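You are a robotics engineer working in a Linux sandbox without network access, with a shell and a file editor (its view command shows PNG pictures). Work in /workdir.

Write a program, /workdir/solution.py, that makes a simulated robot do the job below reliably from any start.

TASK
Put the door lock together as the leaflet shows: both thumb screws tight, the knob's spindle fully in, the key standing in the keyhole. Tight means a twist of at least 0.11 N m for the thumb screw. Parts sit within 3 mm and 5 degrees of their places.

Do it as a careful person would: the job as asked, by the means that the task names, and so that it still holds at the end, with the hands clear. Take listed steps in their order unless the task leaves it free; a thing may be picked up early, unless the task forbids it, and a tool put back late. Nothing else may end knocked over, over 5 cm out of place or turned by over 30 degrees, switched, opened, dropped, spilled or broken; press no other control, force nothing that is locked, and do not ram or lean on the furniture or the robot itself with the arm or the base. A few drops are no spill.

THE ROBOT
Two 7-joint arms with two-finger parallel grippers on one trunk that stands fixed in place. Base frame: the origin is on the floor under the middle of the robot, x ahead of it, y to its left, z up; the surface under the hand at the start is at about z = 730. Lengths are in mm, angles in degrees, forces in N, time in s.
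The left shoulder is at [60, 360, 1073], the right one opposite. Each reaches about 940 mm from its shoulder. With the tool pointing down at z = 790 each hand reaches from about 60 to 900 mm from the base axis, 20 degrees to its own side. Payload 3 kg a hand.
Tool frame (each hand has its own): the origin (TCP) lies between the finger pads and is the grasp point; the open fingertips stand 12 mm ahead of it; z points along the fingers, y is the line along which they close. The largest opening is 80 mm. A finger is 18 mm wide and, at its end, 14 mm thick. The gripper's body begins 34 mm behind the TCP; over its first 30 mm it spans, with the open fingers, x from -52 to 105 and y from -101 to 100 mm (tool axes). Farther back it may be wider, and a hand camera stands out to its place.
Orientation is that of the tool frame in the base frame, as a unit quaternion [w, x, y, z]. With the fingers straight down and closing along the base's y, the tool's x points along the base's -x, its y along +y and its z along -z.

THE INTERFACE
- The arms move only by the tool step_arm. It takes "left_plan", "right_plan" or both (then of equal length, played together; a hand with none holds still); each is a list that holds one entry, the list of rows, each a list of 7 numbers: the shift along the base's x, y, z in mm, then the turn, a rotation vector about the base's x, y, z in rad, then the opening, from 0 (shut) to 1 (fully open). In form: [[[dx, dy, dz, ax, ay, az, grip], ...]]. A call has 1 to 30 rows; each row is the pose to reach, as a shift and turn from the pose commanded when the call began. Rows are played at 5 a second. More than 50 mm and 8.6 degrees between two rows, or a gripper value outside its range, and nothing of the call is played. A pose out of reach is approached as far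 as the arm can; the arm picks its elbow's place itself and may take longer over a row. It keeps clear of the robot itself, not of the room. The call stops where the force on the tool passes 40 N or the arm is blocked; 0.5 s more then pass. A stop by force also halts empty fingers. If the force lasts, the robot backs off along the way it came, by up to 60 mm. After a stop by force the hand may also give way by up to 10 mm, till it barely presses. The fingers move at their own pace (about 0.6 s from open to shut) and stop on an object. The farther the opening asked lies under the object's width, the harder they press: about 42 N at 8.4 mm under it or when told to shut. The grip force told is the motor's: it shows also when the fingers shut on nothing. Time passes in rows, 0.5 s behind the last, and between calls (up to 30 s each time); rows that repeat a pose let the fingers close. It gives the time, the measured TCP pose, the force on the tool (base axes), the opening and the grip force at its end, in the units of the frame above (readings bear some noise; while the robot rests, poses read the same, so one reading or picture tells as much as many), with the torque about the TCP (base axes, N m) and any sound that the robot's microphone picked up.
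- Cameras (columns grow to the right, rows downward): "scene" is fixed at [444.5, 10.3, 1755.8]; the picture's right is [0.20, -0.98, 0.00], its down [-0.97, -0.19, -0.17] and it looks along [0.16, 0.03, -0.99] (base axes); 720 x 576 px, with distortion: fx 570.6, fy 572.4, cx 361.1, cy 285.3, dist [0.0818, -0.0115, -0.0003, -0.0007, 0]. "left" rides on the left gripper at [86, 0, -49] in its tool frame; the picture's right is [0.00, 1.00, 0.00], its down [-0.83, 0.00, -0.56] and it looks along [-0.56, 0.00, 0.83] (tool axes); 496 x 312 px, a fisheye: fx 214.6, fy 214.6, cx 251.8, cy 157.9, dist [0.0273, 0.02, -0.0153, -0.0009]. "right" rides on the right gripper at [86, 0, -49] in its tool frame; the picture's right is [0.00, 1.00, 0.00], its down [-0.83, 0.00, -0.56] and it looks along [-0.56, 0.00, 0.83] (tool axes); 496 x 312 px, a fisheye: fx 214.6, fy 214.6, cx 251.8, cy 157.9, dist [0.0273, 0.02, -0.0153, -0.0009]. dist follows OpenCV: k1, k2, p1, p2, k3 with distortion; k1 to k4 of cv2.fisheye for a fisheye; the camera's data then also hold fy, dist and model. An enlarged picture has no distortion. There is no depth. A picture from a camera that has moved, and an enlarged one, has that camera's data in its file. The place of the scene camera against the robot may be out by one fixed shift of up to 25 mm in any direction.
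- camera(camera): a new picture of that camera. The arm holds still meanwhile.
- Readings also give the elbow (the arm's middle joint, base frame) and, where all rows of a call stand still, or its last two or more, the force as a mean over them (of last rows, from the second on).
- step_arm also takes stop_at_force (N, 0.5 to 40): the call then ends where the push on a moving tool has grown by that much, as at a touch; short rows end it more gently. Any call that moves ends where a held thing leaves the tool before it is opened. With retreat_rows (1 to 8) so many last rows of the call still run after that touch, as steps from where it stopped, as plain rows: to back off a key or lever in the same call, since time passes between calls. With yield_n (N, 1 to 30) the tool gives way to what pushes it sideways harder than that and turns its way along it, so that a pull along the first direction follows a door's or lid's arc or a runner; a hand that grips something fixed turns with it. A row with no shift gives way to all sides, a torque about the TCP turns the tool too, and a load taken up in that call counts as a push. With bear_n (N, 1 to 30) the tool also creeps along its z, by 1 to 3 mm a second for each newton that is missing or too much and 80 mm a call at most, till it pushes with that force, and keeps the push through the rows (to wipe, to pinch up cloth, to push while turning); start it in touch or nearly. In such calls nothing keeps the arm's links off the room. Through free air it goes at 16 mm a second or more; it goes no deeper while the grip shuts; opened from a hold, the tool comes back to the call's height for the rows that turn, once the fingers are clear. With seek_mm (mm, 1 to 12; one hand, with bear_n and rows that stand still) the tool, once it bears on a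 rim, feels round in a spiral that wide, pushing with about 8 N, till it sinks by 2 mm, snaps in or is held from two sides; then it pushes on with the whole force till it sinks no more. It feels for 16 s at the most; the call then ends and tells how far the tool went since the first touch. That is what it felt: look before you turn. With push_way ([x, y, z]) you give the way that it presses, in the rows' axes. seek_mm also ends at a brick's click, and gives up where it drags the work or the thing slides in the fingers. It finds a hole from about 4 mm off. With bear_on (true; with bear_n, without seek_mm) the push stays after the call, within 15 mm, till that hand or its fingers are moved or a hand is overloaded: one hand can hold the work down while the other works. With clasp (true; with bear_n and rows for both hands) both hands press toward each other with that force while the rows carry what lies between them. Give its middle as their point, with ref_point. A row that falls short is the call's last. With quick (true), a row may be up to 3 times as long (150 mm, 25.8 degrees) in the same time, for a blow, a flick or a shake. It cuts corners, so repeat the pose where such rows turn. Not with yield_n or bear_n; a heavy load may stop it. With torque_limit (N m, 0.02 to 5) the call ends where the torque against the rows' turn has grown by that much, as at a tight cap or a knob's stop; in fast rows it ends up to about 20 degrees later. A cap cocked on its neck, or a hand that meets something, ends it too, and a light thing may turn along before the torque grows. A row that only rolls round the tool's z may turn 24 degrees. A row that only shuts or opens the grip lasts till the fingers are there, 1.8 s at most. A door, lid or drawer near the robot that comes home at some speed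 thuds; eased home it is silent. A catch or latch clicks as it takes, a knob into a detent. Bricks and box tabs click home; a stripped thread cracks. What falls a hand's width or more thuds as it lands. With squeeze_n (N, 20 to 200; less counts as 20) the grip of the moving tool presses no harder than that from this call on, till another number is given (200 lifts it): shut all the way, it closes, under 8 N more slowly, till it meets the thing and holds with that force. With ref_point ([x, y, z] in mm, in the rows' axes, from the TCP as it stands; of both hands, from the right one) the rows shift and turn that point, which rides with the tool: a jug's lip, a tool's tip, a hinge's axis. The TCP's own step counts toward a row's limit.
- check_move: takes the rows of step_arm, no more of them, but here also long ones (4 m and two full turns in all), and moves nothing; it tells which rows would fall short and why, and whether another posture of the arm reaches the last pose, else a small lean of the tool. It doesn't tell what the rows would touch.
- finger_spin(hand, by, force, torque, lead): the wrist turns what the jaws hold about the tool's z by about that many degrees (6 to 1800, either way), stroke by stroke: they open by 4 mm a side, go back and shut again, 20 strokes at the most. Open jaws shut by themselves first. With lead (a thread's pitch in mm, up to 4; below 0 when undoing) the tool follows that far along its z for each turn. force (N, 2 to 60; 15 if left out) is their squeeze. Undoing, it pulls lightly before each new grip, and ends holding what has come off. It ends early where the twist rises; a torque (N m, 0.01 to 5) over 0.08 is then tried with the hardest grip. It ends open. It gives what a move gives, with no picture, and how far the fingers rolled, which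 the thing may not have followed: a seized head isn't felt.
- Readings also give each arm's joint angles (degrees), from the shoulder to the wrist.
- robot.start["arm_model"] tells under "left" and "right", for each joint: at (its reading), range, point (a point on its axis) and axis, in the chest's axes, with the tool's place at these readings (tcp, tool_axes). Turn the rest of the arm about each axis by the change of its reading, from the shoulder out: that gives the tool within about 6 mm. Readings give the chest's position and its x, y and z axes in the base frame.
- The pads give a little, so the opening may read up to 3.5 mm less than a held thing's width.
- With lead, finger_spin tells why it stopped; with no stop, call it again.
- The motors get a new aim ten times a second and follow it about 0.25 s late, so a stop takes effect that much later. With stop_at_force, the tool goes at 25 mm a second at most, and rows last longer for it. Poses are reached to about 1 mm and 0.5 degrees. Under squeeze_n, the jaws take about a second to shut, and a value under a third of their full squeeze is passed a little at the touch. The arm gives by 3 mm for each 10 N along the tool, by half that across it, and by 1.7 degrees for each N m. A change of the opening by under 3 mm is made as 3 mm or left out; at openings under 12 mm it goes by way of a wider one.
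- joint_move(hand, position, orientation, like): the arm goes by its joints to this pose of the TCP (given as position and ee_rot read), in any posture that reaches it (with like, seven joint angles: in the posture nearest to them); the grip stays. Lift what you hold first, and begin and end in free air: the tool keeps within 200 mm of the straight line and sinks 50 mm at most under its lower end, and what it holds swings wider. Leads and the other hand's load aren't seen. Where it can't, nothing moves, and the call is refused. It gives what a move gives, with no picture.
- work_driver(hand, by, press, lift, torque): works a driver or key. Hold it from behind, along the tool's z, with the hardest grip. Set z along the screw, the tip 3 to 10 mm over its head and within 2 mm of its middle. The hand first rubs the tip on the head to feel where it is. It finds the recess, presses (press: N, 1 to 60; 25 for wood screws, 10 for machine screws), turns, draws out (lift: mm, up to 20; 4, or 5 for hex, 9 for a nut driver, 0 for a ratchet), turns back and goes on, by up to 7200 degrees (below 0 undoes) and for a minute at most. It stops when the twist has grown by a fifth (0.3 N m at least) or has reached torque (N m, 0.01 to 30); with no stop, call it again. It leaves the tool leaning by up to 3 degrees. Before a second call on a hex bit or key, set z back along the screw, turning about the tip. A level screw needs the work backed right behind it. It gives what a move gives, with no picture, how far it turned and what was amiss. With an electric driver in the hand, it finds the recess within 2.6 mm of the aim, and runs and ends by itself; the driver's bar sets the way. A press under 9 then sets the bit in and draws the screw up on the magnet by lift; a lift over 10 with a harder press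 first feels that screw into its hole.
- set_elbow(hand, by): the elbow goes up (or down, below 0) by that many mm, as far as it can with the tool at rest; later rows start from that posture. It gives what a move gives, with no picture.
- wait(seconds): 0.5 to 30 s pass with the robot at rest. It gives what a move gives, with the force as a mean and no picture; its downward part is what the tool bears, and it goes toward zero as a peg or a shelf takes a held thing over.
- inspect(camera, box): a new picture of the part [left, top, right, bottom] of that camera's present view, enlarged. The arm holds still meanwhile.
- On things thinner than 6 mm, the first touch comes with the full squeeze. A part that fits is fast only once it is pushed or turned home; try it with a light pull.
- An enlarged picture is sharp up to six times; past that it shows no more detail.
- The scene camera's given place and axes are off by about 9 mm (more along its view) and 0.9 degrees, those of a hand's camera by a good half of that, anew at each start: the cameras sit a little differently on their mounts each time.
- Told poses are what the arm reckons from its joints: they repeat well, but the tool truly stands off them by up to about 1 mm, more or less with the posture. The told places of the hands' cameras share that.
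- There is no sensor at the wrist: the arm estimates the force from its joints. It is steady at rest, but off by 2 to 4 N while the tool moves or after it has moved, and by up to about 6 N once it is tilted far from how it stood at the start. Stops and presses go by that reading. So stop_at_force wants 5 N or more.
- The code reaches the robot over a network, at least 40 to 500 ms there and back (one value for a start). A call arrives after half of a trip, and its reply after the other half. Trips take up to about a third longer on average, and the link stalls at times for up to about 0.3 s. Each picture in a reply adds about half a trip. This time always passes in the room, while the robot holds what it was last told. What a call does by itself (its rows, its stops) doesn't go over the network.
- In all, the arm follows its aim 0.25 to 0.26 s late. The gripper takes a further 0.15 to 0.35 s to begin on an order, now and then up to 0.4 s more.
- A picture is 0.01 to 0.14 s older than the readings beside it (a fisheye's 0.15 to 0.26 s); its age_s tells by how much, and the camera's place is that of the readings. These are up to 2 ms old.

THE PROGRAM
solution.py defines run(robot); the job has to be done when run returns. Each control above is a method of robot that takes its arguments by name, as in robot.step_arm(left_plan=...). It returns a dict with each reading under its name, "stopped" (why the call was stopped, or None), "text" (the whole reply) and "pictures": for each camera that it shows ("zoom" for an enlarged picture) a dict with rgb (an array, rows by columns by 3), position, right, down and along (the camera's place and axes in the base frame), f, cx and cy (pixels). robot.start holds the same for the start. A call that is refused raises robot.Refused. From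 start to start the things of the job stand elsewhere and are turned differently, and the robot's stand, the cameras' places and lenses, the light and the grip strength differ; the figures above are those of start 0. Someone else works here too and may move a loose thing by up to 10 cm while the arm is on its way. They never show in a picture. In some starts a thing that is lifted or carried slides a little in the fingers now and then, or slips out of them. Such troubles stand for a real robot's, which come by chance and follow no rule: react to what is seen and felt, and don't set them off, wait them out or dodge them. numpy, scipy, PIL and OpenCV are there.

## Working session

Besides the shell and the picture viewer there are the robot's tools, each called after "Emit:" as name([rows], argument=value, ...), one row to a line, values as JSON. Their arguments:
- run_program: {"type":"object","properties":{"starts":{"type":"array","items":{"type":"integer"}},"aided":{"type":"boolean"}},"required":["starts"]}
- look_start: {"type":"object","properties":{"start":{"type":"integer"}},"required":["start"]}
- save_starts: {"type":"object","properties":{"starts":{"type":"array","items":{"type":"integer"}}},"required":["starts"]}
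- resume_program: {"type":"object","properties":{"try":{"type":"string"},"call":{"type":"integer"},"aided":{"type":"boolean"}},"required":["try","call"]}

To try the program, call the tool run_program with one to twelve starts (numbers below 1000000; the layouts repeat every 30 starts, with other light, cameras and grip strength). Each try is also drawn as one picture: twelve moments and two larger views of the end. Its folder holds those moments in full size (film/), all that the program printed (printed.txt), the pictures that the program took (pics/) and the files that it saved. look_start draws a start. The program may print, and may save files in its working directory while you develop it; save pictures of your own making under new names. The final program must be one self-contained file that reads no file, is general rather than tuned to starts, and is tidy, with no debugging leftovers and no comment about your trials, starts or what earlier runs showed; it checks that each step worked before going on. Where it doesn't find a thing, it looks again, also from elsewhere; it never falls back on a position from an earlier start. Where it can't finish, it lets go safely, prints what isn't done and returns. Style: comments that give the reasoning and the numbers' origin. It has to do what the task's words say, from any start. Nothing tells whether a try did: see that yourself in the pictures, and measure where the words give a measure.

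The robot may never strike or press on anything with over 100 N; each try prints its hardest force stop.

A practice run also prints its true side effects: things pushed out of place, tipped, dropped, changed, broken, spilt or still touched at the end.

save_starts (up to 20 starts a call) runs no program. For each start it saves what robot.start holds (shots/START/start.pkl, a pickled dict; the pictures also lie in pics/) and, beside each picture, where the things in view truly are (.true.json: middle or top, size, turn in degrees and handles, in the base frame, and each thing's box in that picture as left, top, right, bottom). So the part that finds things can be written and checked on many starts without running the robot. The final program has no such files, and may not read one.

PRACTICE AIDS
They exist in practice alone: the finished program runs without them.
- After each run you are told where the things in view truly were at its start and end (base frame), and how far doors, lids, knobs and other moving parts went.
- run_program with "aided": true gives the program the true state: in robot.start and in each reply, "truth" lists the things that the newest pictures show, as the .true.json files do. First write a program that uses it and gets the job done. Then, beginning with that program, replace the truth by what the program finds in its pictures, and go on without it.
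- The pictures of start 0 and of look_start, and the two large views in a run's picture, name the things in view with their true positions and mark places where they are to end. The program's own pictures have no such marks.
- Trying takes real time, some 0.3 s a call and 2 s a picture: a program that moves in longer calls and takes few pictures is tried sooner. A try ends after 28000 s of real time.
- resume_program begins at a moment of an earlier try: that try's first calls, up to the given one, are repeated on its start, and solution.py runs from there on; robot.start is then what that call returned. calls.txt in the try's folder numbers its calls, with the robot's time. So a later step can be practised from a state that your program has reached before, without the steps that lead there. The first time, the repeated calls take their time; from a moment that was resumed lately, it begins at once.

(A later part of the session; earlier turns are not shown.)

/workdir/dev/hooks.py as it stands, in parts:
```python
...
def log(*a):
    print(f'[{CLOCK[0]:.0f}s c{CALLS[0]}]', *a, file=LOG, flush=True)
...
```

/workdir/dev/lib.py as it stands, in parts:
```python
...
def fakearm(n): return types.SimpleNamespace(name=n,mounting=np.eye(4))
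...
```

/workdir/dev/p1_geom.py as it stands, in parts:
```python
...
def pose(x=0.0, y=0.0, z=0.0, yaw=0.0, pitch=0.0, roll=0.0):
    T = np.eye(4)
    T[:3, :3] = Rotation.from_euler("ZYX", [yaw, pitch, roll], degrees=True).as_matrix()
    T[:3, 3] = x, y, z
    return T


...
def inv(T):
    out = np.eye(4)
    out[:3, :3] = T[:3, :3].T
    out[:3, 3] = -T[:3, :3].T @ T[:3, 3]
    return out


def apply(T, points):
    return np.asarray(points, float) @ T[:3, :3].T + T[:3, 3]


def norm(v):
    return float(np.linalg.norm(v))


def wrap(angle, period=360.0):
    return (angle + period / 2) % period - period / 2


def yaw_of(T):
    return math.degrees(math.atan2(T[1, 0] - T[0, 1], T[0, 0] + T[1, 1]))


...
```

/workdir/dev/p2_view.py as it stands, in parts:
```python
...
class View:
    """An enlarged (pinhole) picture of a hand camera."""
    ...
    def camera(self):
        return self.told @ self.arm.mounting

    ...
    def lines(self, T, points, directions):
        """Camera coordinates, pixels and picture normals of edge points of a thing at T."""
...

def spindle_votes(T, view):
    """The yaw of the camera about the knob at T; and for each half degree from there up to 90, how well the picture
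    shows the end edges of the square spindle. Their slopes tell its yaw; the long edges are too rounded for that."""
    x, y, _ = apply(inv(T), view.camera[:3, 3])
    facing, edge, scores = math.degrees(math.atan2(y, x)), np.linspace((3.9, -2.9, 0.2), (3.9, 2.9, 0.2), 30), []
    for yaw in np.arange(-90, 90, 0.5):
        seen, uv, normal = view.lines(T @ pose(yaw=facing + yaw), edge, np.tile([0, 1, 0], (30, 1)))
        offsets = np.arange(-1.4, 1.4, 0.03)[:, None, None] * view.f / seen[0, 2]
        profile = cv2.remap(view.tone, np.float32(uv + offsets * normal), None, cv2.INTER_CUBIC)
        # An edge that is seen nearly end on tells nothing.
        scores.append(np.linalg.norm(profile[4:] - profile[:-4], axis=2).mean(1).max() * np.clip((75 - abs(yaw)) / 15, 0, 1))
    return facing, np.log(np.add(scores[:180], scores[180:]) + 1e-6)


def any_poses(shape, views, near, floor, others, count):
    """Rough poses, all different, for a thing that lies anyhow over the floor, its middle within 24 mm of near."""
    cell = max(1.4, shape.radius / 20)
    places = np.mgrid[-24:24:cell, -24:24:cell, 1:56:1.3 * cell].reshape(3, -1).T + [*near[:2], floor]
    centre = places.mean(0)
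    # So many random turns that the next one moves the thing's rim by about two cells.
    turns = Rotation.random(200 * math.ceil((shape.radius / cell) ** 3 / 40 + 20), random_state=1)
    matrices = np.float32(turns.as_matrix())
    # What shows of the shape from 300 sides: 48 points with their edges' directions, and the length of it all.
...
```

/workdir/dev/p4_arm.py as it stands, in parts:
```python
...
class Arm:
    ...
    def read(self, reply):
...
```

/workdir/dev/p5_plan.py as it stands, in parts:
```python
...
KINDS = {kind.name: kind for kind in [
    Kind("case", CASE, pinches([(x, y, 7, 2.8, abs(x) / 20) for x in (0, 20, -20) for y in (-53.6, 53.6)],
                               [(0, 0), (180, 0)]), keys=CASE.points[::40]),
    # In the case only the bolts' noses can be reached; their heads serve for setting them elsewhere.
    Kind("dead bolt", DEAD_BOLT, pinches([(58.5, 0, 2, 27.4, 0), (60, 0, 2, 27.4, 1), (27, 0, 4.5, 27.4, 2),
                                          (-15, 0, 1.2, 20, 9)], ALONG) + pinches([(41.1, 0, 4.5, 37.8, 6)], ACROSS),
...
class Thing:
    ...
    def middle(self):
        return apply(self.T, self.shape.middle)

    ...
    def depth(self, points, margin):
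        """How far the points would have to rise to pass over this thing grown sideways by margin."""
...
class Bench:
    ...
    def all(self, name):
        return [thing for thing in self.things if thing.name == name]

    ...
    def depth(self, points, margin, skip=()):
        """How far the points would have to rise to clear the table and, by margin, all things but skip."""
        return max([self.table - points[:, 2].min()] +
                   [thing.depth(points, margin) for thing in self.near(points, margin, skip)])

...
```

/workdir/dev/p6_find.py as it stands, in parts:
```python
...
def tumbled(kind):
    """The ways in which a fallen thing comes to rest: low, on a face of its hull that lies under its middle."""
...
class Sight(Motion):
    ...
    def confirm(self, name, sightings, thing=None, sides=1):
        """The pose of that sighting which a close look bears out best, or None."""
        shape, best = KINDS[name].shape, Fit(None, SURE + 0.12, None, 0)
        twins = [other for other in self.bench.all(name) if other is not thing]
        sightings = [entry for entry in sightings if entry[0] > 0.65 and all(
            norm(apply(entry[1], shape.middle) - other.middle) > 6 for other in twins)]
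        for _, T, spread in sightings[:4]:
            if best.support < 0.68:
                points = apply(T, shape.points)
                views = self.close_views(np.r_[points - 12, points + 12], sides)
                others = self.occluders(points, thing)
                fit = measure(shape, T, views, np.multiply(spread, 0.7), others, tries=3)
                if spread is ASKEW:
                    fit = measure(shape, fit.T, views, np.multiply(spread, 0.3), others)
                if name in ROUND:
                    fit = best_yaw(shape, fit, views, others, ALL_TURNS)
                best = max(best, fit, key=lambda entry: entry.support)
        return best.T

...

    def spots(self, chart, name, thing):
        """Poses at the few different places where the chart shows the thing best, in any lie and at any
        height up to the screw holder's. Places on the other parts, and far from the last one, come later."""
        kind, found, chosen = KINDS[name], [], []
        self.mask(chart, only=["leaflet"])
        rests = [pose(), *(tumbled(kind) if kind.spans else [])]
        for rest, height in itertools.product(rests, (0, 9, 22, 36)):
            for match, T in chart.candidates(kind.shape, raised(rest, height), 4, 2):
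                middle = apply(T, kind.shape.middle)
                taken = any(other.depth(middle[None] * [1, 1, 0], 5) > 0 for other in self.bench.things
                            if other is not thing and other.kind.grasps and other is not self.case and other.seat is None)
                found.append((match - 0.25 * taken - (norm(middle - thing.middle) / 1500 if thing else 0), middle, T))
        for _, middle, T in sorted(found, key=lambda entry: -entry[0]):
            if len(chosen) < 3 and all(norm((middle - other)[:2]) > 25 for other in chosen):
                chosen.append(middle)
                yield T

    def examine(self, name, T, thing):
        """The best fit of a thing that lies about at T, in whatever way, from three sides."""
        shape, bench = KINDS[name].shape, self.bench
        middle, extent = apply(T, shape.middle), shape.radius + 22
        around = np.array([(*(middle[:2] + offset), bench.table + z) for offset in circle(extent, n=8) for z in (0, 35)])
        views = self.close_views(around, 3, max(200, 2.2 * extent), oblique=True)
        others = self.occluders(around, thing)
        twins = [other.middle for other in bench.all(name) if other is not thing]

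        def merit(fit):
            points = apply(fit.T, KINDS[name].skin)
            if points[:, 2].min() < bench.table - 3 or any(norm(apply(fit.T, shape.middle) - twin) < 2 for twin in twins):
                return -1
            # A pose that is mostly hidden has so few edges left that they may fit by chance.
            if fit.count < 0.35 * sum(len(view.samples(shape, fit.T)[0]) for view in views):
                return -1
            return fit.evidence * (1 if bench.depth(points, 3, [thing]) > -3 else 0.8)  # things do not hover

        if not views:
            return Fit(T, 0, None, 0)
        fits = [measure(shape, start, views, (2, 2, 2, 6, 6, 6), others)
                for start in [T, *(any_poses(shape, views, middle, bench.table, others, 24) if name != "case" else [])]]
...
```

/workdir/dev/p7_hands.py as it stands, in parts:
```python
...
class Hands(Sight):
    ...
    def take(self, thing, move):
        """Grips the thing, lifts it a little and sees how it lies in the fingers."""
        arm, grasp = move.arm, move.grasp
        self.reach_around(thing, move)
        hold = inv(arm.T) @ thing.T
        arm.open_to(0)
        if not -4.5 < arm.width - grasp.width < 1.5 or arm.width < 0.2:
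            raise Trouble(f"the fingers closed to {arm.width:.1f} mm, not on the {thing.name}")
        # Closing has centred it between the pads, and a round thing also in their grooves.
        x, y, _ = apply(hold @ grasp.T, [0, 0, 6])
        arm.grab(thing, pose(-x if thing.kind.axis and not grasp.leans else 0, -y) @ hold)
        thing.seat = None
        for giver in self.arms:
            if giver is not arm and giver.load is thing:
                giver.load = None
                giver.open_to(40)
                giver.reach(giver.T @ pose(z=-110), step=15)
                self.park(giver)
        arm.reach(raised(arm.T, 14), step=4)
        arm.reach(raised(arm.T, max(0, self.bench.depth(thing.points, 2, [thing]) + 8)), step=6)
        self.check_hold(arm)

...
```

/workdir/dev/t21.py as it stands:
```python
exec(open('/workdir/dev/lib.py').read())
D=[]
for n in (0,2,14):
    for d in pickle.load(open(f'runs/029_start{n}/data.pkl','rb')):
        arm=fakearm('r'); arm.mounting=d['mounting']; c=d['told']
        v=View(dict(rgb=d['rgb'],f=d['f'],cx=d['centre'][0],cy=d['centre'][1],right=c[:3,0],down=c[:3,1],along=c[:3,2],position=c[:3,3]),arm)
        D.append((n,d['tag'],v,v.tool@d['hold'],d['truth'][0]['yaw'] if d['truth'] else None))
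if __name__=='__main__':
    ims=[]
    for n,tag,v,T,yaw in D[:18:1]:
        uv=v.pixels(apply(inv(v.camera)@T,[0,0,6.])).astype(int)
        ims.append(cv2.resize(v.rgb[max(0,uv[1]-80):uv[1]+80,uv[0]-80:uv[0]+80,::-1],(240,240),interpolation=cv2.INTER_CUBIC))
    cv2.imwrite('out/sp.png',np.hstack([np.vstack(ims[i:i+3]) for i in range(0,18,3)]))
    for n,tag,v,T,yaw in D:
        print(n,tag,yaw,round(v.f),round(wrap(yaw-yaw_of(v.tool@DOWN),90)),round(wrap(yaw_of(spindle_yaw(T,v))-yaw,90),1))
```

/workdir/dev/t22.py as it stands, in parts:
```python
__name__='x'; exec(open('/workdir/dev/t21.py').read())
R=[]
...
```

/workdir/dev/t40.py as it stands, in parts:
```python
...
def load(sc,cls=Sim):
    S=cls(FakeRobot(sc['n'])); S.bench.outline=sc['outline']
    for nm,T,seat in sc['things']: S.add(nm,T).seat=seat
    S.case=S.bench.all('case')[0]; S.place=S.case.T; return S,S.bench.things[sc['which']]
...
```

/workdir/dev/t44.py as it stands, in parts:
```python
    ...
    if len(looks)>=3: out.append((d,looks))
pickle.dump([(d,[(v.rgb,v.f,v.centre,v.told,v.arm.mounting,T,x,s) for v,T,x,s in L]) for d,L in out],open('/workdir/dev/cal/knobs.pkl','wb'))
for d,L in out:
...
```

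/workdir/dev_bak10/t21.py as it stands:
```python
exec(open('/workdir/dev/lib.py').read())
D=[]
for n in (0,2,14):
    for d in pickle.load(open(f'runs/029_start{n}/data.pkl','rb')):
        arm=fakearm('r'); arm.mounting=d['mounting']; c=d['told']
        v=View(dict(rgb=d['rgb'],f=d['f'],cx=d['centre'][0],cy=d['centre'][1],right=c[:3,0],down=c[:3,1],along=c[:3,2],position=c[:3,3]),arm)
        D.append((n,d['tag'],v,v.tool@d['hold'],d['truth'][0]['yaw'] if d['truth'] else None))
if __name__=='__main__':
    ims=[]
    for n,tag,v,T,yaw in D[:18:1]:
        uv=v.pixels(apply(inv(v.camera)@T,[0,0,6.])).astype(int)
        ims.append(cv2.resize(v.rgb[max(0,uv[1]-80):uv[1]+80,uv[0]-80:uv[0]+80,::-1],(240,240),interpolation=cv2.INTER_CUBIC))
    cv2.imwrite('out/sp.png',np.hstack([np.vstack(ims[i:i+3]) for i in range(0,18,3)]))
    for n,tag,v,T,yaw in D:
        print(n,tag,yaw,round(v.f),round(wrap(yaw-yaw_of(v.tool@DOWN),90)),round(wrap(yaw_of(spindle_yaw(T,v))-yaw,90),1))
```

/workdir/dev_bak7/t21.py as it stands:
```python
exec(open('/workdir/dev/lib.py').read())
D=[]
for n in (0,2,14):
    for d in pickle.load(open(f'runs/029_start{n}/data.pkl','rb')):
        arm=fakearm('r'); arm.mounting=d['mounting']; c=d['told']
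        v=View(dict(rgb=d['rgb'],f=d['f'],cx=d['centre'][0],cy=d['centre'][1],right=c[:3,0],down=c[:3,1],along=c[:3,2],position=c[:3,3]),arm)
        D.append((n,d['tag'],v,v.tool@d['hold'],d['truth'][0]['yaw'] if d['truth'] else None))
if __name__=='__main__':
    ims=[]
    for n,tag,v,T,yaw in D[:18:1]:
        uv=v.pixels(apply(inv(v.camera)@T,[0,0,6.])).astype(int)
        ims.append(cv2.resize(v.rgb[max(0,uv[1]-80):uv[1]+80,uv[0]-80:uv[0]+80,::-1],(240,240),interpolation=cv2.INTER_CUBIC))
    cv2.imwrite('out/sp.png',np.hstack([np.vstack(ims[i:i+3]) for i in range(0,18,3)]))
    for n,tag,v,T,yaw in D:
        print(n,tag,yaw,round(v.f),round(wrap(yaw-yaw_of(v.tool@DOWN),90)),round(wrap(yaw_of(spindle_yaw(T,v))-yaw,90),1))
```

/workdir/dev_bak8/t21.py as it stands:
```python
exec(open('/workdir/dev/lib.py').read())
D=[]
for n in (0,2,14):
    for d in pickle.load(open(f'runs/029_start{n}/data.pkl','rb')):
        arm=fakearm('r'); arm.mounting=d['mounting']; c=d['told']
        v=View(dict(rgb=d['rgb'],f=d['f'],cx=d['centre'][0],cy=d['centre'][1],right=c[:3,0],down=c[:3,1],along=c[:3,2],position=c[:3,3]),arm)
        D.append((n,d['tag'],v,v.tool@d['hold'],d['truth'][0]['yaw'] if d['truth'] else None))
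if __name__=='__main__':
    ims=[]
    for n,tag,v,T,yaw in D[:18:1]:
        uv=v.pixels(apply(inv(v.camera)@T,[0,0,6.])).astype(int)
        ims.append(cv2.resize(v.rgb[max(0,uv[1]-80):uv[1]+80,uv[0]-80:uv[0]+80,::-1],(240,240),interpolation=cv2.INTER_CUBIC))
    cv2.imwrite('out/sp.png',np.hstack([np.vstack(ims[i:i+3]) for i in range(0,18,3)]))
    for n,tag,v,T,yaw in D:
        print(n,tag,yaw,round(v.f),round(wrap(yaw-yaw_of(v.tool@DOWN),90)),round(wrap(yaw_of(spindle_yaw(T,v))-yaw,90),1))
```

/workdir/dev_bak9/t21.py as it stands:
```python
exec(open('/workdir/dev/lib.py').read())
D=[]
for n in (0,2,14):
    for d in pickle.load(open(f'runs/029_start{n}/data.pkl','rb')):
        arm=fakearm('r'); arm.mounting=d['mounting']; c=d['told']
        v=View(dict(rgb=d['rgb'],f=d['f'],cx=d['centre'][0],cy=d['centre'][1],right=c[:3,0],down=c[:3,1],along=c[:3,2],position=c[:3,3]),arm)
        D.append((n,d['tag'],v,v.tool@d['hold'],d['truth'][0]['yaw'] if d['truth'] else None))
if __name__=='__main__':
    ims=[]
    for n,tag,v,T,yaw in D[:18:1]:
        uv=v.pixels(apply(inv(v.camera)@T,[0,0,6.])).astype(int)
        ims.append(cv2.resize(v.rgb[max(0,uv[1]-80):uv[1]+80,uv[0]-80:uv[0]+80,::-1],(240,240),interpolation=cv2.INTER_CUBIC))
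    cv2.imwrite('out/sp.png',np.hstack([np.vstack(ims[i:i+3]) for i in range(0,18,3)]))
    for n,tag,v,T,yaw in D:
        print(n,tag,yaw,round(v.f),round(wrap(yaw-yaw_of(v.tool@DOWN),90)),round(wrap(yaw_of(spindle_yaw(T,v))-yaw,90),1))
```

```bash
cd /workdir && cat > dev/t45.py <<'EOF'
__name__='x'; exec(open('/workdir/dev/t21.py').read())
K=[]
for d,L in pickle.load(open('/workdir/dev/cal/knobs.pkl','rb')):
    looks=[]
    for rgb,f,c,told,m,T,x,s in L:
        arm=fakearm('r'); arm.mounting=m
        looks.append((View(dict(rgb=rgb,f=f,cx=c[0],cy=c[1],right=told[:3,0],down=told[:3,1],along=told[:3,2],position=told[:3,3]),arm),T))
    C=[spindle_votes(T,v)[1] for v,T in looks]
    K.append((d[-3:],looks,{'154':13.0,'138':4.5}.get(d[-3:],sum(C).argmax()/2)))
for i in range(0,len(D),3):
    n,tag,v,T,yaw=D[i+2]; facing=spindle_votes(T,v)[0]
    K.append((f't{i//3}',[(v,T) for n,tag,v,T,yaw in D[i:i+3]],(wrap(yaw-yaw_of(T)-facing,90))%90))
def report(fn):
    E=[];Ssum=[];M=[]
    for name,looks,true in K:
        C=[fn(T,v) for v,T in looks]; E.append([wrap(c.argmax()/2-true,90) for c in C[:3]]); s=sum(C); Ssum.append(wrap(s.argmax()/2-true,90))
        far=np.abs(wrap(np.arange(180)/2-true,90))>7; M.append((s.max()-s[far].max())/(s.max()-np.median(s)))
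    E,Ssum=np.array(E),np.array(Ssum); ok=np.abs(E)<4
    print('single outliers',(~ok).sum(0),'of',len(E),'sd',E[ok].std().round(2),'| sum worst',np.sort(np.abs(Ssum))[-4:],'sd truth set',Ssum[26:].round(1),'margins',np.sort(M)[:5].round(2))
def variant(sat=None,power=1,sides=0):
    def fn(T,view):
        x,y,_=apply(inv(T),view.camera[:3,3]); facing=math.degrees(math.atan2(y,x)); edge=np.linspace((3.9,-2.9,0.2),(3.9,2.9,0.2),30); sc=[]; yaws=np.arange(-90,90,0.5)
        def strength(P,d,along,reach=1.4):
            seen,uv,normal=view.lines(P,along,np.tile(d,(30,1)))
            offsets=np.arange(-reach,reach,0.03)[:,None,None]*view.f/seen[0,2]
            profile=cv2.remap(view.tone,np.float32(uv+offsets*normal),None,cv2.INTER_CUBIC)
            g=np.linalg.norm(profile[4:]-profile[:-4],axis=2)
            if sat=='log': g=np.log(g+0.03)-math.log(0.03)
            elif sat=='sqrt': g=np.sqrt(g)
            return g.mean(1)
        sc=np.array([strength(T@pose(yaw=facing+yaw),[0,1,0],edge).max() for yaw in yaws])
        w=np.cos(np.radians(yaws))**power if power else np.clip((75-abs(yaws))/15,0,1)
        out=np.log(((sc*w)[:180]+(sc*w)[180:])/(w[:180]+w[180:]))
        if sides:
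            long=np.linspace((0,0,3),(0,0,15),30); g=strength(T@pose(yaw=facing),[0,0,1],long,8); mid=len(g)//2
            res=[]
            for yaw in yaws[180:]:
                half=3.2*(math.cos(math.radians(yaw))+math.sin(math.radians(yaw)))+0.8; k=int(round(half/0.03)); sh=np.arange(-45,46)
                G=cv2.dilate(g[:,None],np.ones((7,1)))[:,0]
                res.append((np.log(G[mid+sh-k])+np.log(G[mid+sh+k])).max())
            out=out+sides*np.array(res)
        return out
    return fn
if sys.argv[0].endswith('t45.py'):
  report(lambda T,v: spindle_votes(T,v)[1])
  for kw in (dict(power=0),dict(power=1),dict(power=2),dict(power=1,sat='log'),dict(power=1,sat='sqrt'),dict(power=1,sides=0.2),dict(power=1,sides=0.5),dict(power=1,sat='log',sides=0.3)):
    print(kw); report(variant(**kw))
EOF
OMP_NUM_THREADS=1 python3 dev/t45.py
```

```text
single outliers [1 4 4] of 41 sd 0.65 | sum worst [ 0.79  0.83  1.02 11.  ] sd truth set [-0.1  0.1  0.7 -0.2  0.8 -0.5 -0.  -0.8  0.4 -0.3 -0.   0.2  0.3  0.5  1. ] margins [0.   0.37 0.39 0.4  0.4 ]
{'power': 0}
single outliers [0 6 5] of 41 sd 0.9 | sum worst [1.17 1.5  1.5  2.  ] sd truth set [-0.1  0.1  0.7 -0.2  0.8 -0.5 -0.   1.2  0.9 -0.3  1.   0.2  0.3  0.   1. ] margins [0.25 0.28 0.29 0.37 0.38]
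{'power': 1}
single outliers [0 5 4] of 41 sd 0.82 | sum worst [1.  1.5 1.5 1.5] sd truth set [-0.1  0.1  0.7 -0.2  0.8 -0.5 -0.   0.7  0.9 -0.3  1.   0.2  0.3  0.   0.5] margins [0.28 0.3  0.31 0.39 0.41]
{'power': 2}
single outliers [0 6 3] of 41 sd 0.88 | sum worst [1.5 1.5 1.5 2. ] sd truth set [-0.1  0.1  0.7 -0.2  0.8 -0.5 -0.   0.7  0.9 -0.3  1.   0.2  0.8  0.   0.5] margins [0.27 0.28 0.28 0.38 0.38]
{'power': 1, 'sat': 'log'}
single outliers [0 3 0] of 41 sd 0.79 | sum worst [1.   1.02 1.5  1.5 ] sd truth set [-0.1 -0.4  0.7 -0.2  0.8 -0.5 -0.   0.7  0.9 -0.3  1.   0.2  0.8  0.   1. ] margins [0.23 0.26 0.27 0.28 0.35]
{'power': 1, 'sat': 'sqrt'}
single outliers [0 4 2] of 41 sd 0.78 | sum worst [1.   1.02 1.5  1.5 ] sd truth set [-0.1  0.1  0.7 -0.2  0.8 -0.5 -0.   0.7  0.9 -0.3  1.   0.2  0.8  0.   1. ] margins [0.27 0.27 0.28 0.34 0.38]
{'power': 1, 'sides': 0.2}
single outliers [0 4 1] of 41 sd 0.83 | sum worst [1.02 1.5  1.5  1.5 ] sd truth set [-0.1  0.1  0.7 -0.2  0.8 -0.  -0.5  0.2  0.9 -0.8  1.   0.2  0.3  0.   1. ] margins [0.24 0.34 0.35 0.36 0.37]
{'power': 1, 'sides': 0.5}
single outliers [1 2 1] of 41 sd 0.86 | sum worst [1.5  1.5  2.   2.04] sd truth set [-0.1  0.1  0.2 -0.2  0.8  1.  -2.  -1.3 -0.1 -1.3  1.   0.2  0.3  0.   1. ] margins [0.21 0.22 0.24 0.24 0.26]
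{'power': 1, 'sat': 'log', 'sides': 0.3}
single outliers [0 2 0] of 41 sd 0.84 | sum worst [1.31 1.5  1.5  1.54] sd truth set [-0.1 -0.4  0.7 -0.2  0.8  1.  -1.5 -0.8  0.9 -1.3  1.   0.2  0.8  0.   1. ] margins [0.19 0.25 0.27 0.27 0.27]
```

```bash
cd /workdir && python3 - <<'EOF'
p='dev/p2_view.py'; s=open(p).read()
old=s[s.index("def spindle_votes"):s.index("def any_poses")]
new='''def spindle_votes(T, view):
    """The yaw of the camera about the knob at T; and for each half degree from there up to 90, how well the picture
    shows the end edges of the square spindle. Their slopes tell its yaw; the long edges are too rounded for that."""
    x, y, _ = apply(inv(T), view.camera[:3, 3])
    facing, yaws, scores = math.degrees(math.atan2(y, x)), np.arange(-90, 90, 0.5), []
    edge = np.linspace((3.9, -2.9, 0.2), (3.9, 2.9, 0.2), 30)
    for yaw in yaws:
        seen, uv, normal = view.lines(T @ pose(yaw=facing + yaw), edge, np.tile([0, 1, 0], (30, 1)))
        offsets = np.arange(-1.4, 1.4, 0.03)[:, None, None] * view.f / seen[0, 2]
        profile = cv2.remap(view.tone, np.float32(uv + offsets * normal), None, cv2.INTER_CUBIC)
        # Slopes count by their logarithm over the grain's 0.03, lest a bright rim behind the spindle outvote it.
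        scores.append(np.log1p(np.linalg.norm(profile[4:] - profile[:-4], axis=2) / 0.03).mean(1).max())
    # Two edges show, 90 degrees apart; each counts by the length at which it is seen.
    return facing, np.log(np.average(np.reshape(scores, (2, -1)), 0, np.cos(np.radians(yaws)).reshape(2, -1)) + 1e-6)


'''
s=s.replace(old,new); open(p,'w').write(s)

p='dev/p6_find.py'; s=open(p).read()
s=s.replace('''        twins = [other.middle for other in bench.all(name) if other is not thing]

        def merit(fit):
            points = apply(fit.T, KINDS[name].skin)
            if points[:, 2].min() < bench.table - 3 or any(norm(apply(fit.T, shape.middle) - twin) < 2 for twin in twins):
                return -1
''','''
        def merit(fit):
            points = apply(fit.T, KINDS[name].skin)
            if points[:, 2].min() < bench.table - 3 or self.is_twin(name, fit.T, thing):
                return -1
''')
s=s.replace('''        twins = [other for other in self.bench.all(name) if other is not thing]
        sightings = [entry for entry in sightings if entry[0] > 0.65 and all(
            norm(apply(entry[1], shape.middle) - other.middle) > 6 for other in twins)]
        for _, T, spread in sightings[:4]:
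''','''        for _, T, spread in [entry for entry in sightings if entry[0] > 0.65][:4]:
''')
s=s.replace('''    def spots(self, chart, name, thing):''','''    def is_twin(self, name, T, thing):
        """Whether what shows at T is another part of the same kind: two cannot lie nearer than about their thickness."""
        shape = KINDS[name].shape
        return any(norm(apply(T, shape.middle) - other.middle) < 0.7 * np.ptp(shape.points, axis=0).min()
                   for other in self.bench.all(name) if other is not thing)

    def spots(self, chart, name, thing):''')
s=s.replace('''                taken = any(other.depth(middle[None] * [1, 1, 0], 5) > 0 for other in self.bench.things
                            if other is not thing and other.kind.grasps and other is not self.case and other.seat is None)
''','''                taken = any(other.depth(middle[None] * [1, 1, 0], 5) > 0 for other in known)
''')
s=s.replace('''        rests = [pose(), *(tumbled(kind) if kind.spans else [])]
''','''        rests = [pose(), *(tumbled(kind) if kind.spans else [])]
        known = [other for other in self.bench.things if other not in (thing, self.case)
                 and (other.name == name or (other.kind.grasps and other.seat is None))]
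''')
open(p,'w').write(s)
p='dev/p7_hands.py'; s=open(p).read()
s=s.replace("if not -4.5 < arm.width - grasp.width < 1.5 or arm.width < 0.2:","if not -4.5 < arm.width - grasp.width < 2.5 or arm.width < 0.2:")
open(p,'w').write(s)
EOF
grep -n "confirm(" dev/p*.py; sed -i 's/^  for kw in.*/  for kw in ():/' dev/t45.py; OMP_NUM_THREADS=1 python3 dev/t45.py
```

```text
dev/p6_find.py:263:    def confirm(self, name, sightings, thing=None, sides=1):
dev/p6_find.py:338:            T = self.confirm(name, self.sightings(chart, name, USUAL.get(name, [(pose(), LEVEL)]), 5))
dev/p6_find.py:431:        T = self.confirm(thing.name, [(1, thing.T, LEVEL)], thing, 2) if thing is self.lock() else None
single outliers [0 3 0] of 41 sd 0.62 | sum worst [0.79 0.86 0.99 1.02] sd truth set [-0.1 -0.4  0.7 -0.2  0.8 -0.5 -0.   0.7  0.9 -0.3  1.   0.2  0.8  0.   1. ] margins [0.23 0.26 0.27 0.3  0.39]
```

```bash
cd /workdir && ls runs/039_start151 runs/039_start151/film | head -40; ls runs/039_start151/pics | grep -c true; grep -v '  fit' runs/039_start151/log.txt | sed -n '/checkpoint 11/,$p' | sed -E 's/  +/ /g; s/; the commanded pose.*//' | cut -c1-170 | grep -v -E 'truth|find again|unw|cover' | head -40
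```

```text
runs/039_start151:
calls.txt
film
film.png
fits
log.txt
pics
printed.txt
solution.py
state_0.pkl
state_1.pkl
state_10.pkl
state_11.pkl
state_2.pkl
state_3.pkl
state_4.pkl
state_5.pkl
state_6.pkl
state_7.pkl
state_8.pkl
state_9.pkl

runs/039_start151/film:
00_0s.png
01_59s.png
02_109s.png
03_180s.png
04_278s.png
05_388s.png
06_603s.png
07_799s.png
08_1054s.png
09_1353s.png
10_1586s.png
11_1928s.png
0
[1440s c790] ## checkpoint 11 call 790
[1440s c790] == key right cost 0.0 at [ 674. -307. 773.] tilt 0 grasp [-0. -0. 64.5] [ 0. -0. 0. 90.] 13.0 0 wind 7
[1460s c801] insert key
[1464s c804] DROP key [ 663. -208. 821.] share 0.18
[1467s c806] TROUBLE injected drop
[1529s c835] examined key [ 673.23 -183.79 789.49] -> [ 662.16 -175.31 742.81] tilt 86 s 0.62
[1529s c835] found again key [ 662.16 -175.31 742.81] tilt 86
[1529s c835] == key right cost 12.3 at [ 662. -175. 743.] tilt 86 grasp [ 0.03 -2.15 39.2 ] [ 86. 1. 0. -89.] 12 2.5 wind 33
[1552s c842] TROUBLE the fingers closed to 7.6 mm, not on the key
[1596s c861] examined key [ 661.66 -174.87 743.05] -> [ 661.82 -175.03 743.9 ] tilt 88 s 0.6
[1596s c861] found again key [ 661.82 -175.03 743.9 ] tilt 88
[1596s c861] == key right cost 8.7 at [ 662. -175. 744.] tilt 88 grasp [ 0.01 -3.97 36.85] [ 61. 0. 0. -90.] 12 0 wind 0
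[1619s c868] TROUBLE the fingers closed to 7.6 mm, not on the key
[1661s c885] examined key [ 661.53 -174.08 742.37] -> [ 661.49 -174.71 743.47] tilt 88 s 0.6
[1706s c904] examined key [ 661.53 -176.08 739. ] -> [ 661.73 -174.57 742.96] tilt 88 s 0.6
[1706s c904] found again key [ 661.73 -174.57 742.96] tilt 88
[1706s c904] == key right cost 10.8 at [ 662. -175. 743.] tilt 88 grasp [ 0.01 -2.62 36.81] [ 61. 0. 0. -90.] 12 0 wind 7
[1729s c911] TROUBLE the fingers closed to 7.6 mm, not on the key
[1771s c928] examined key [ 661.32 -173.69 742.36] -> [ 661.69 -174.85 743.89] tilt 89 s 0.64
[1771s c928] found again key [ 661.69 -174.85 743.89] tilt 89
[1771s c928] == key right cost 21.7 at [ 662. -175. 744.] tilt 89 grasp [-5.14 8.2 81.04] [-66. -16. -0. 71.] 15.415144604805704 2.5 wind 9
[1799s c937] set_down key [ 585. -478. 732.] tilt 58
[1834s c952] examined key [ 609.88 -497.6 752.67] -> [ 613.92 -495.35 734.64] tilt 89 s 0.68
[1834s c952] found again key [ 613.92 -495.35 734.64] tilt 89
[1834s c952] == key right cost 6.9 at [ 614. -495. 735.] tilt 89 grasp [-8.14 1.85 24.47] [-20. -87. -0. -13.] 15.0 0 wind 5
[1859s c961] offer right
[1873s c965] held [ 45.8 -27.05 230.8 -0.34 -0.15 -157.25] None
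[1873s c965] offered [639.92 -0.04 960.15] tilt 0.4 [14.3, 36.1, -0.5, 101.0, 92.4, 86.7, -136.7]
[1873s c965] == key left cost 4.9 at [640. -0. 998.] tilt 0 grasp [-0. 0. 64.5] [ -0. -0. -0. -90.] 13.0 0 wind 0
[1896s c977] held [ 45.82 -27.7 243.28 -0.87 0.48 -158.82] None
[1896s c977] insert key
[1906s c980] held [ 9. -33.12 43.22 0.04 -0.08 0.22] None
[1908s c984] held [ 7.45 -32.81 27.91 0.29 -0.05 -0.3 ] None
[1914s c989] held [ 8.23 -33.3 3.24 -0.35 -0.17 0.75] None
[1920s c1000] seated key [ 0.3 -0.39 0.28 0.03 -0. 0.63]
```

View /workdir/runs/039_start151/film.png

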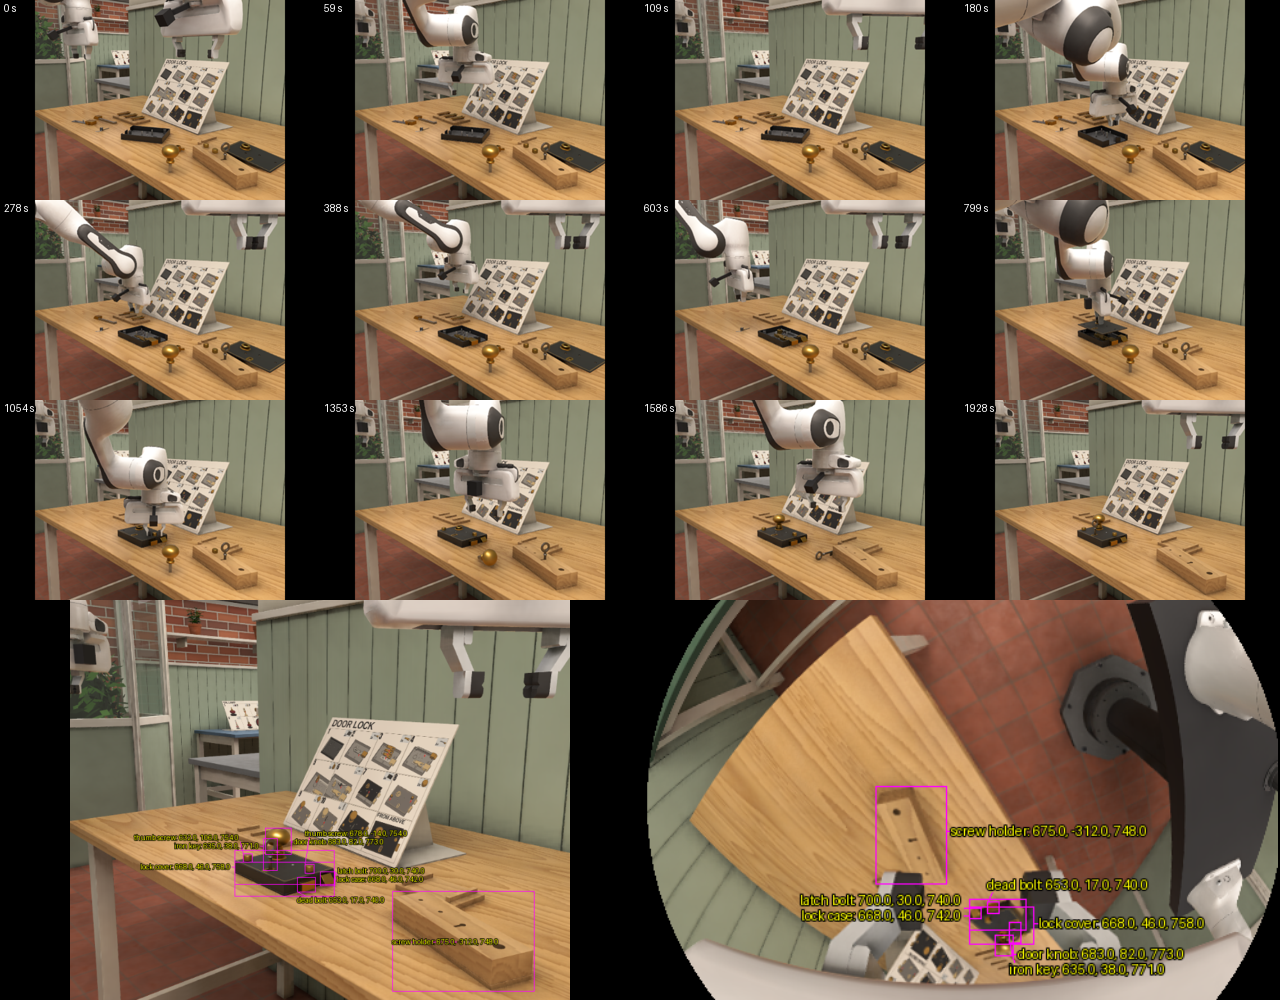

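```bash
cd /workdir; ls; wc -l dev/p*.py; cat dev/all.sh
```

```text
dev
dev_bak10
dev_bak5
dev_bak6
dev_bak7
dev_bak8
dev_bak9
out
pics
runs
shots
solution.py
start0
   240 dev/p1_geom.py
   391 dev/p2_view.py
    84 dev/p3_models.py
   235 dev/p4_arm.py
   396 dev/p5_plan.py
   439 dev/p6_find.py
   179 dev/p7_hands.py
   288 dev/p8_job.py
  2252 total
#!/bin/bash
cd /workdir; dev/mk.sh $(ls dev/p[1-9]_*.py) "$@"
```

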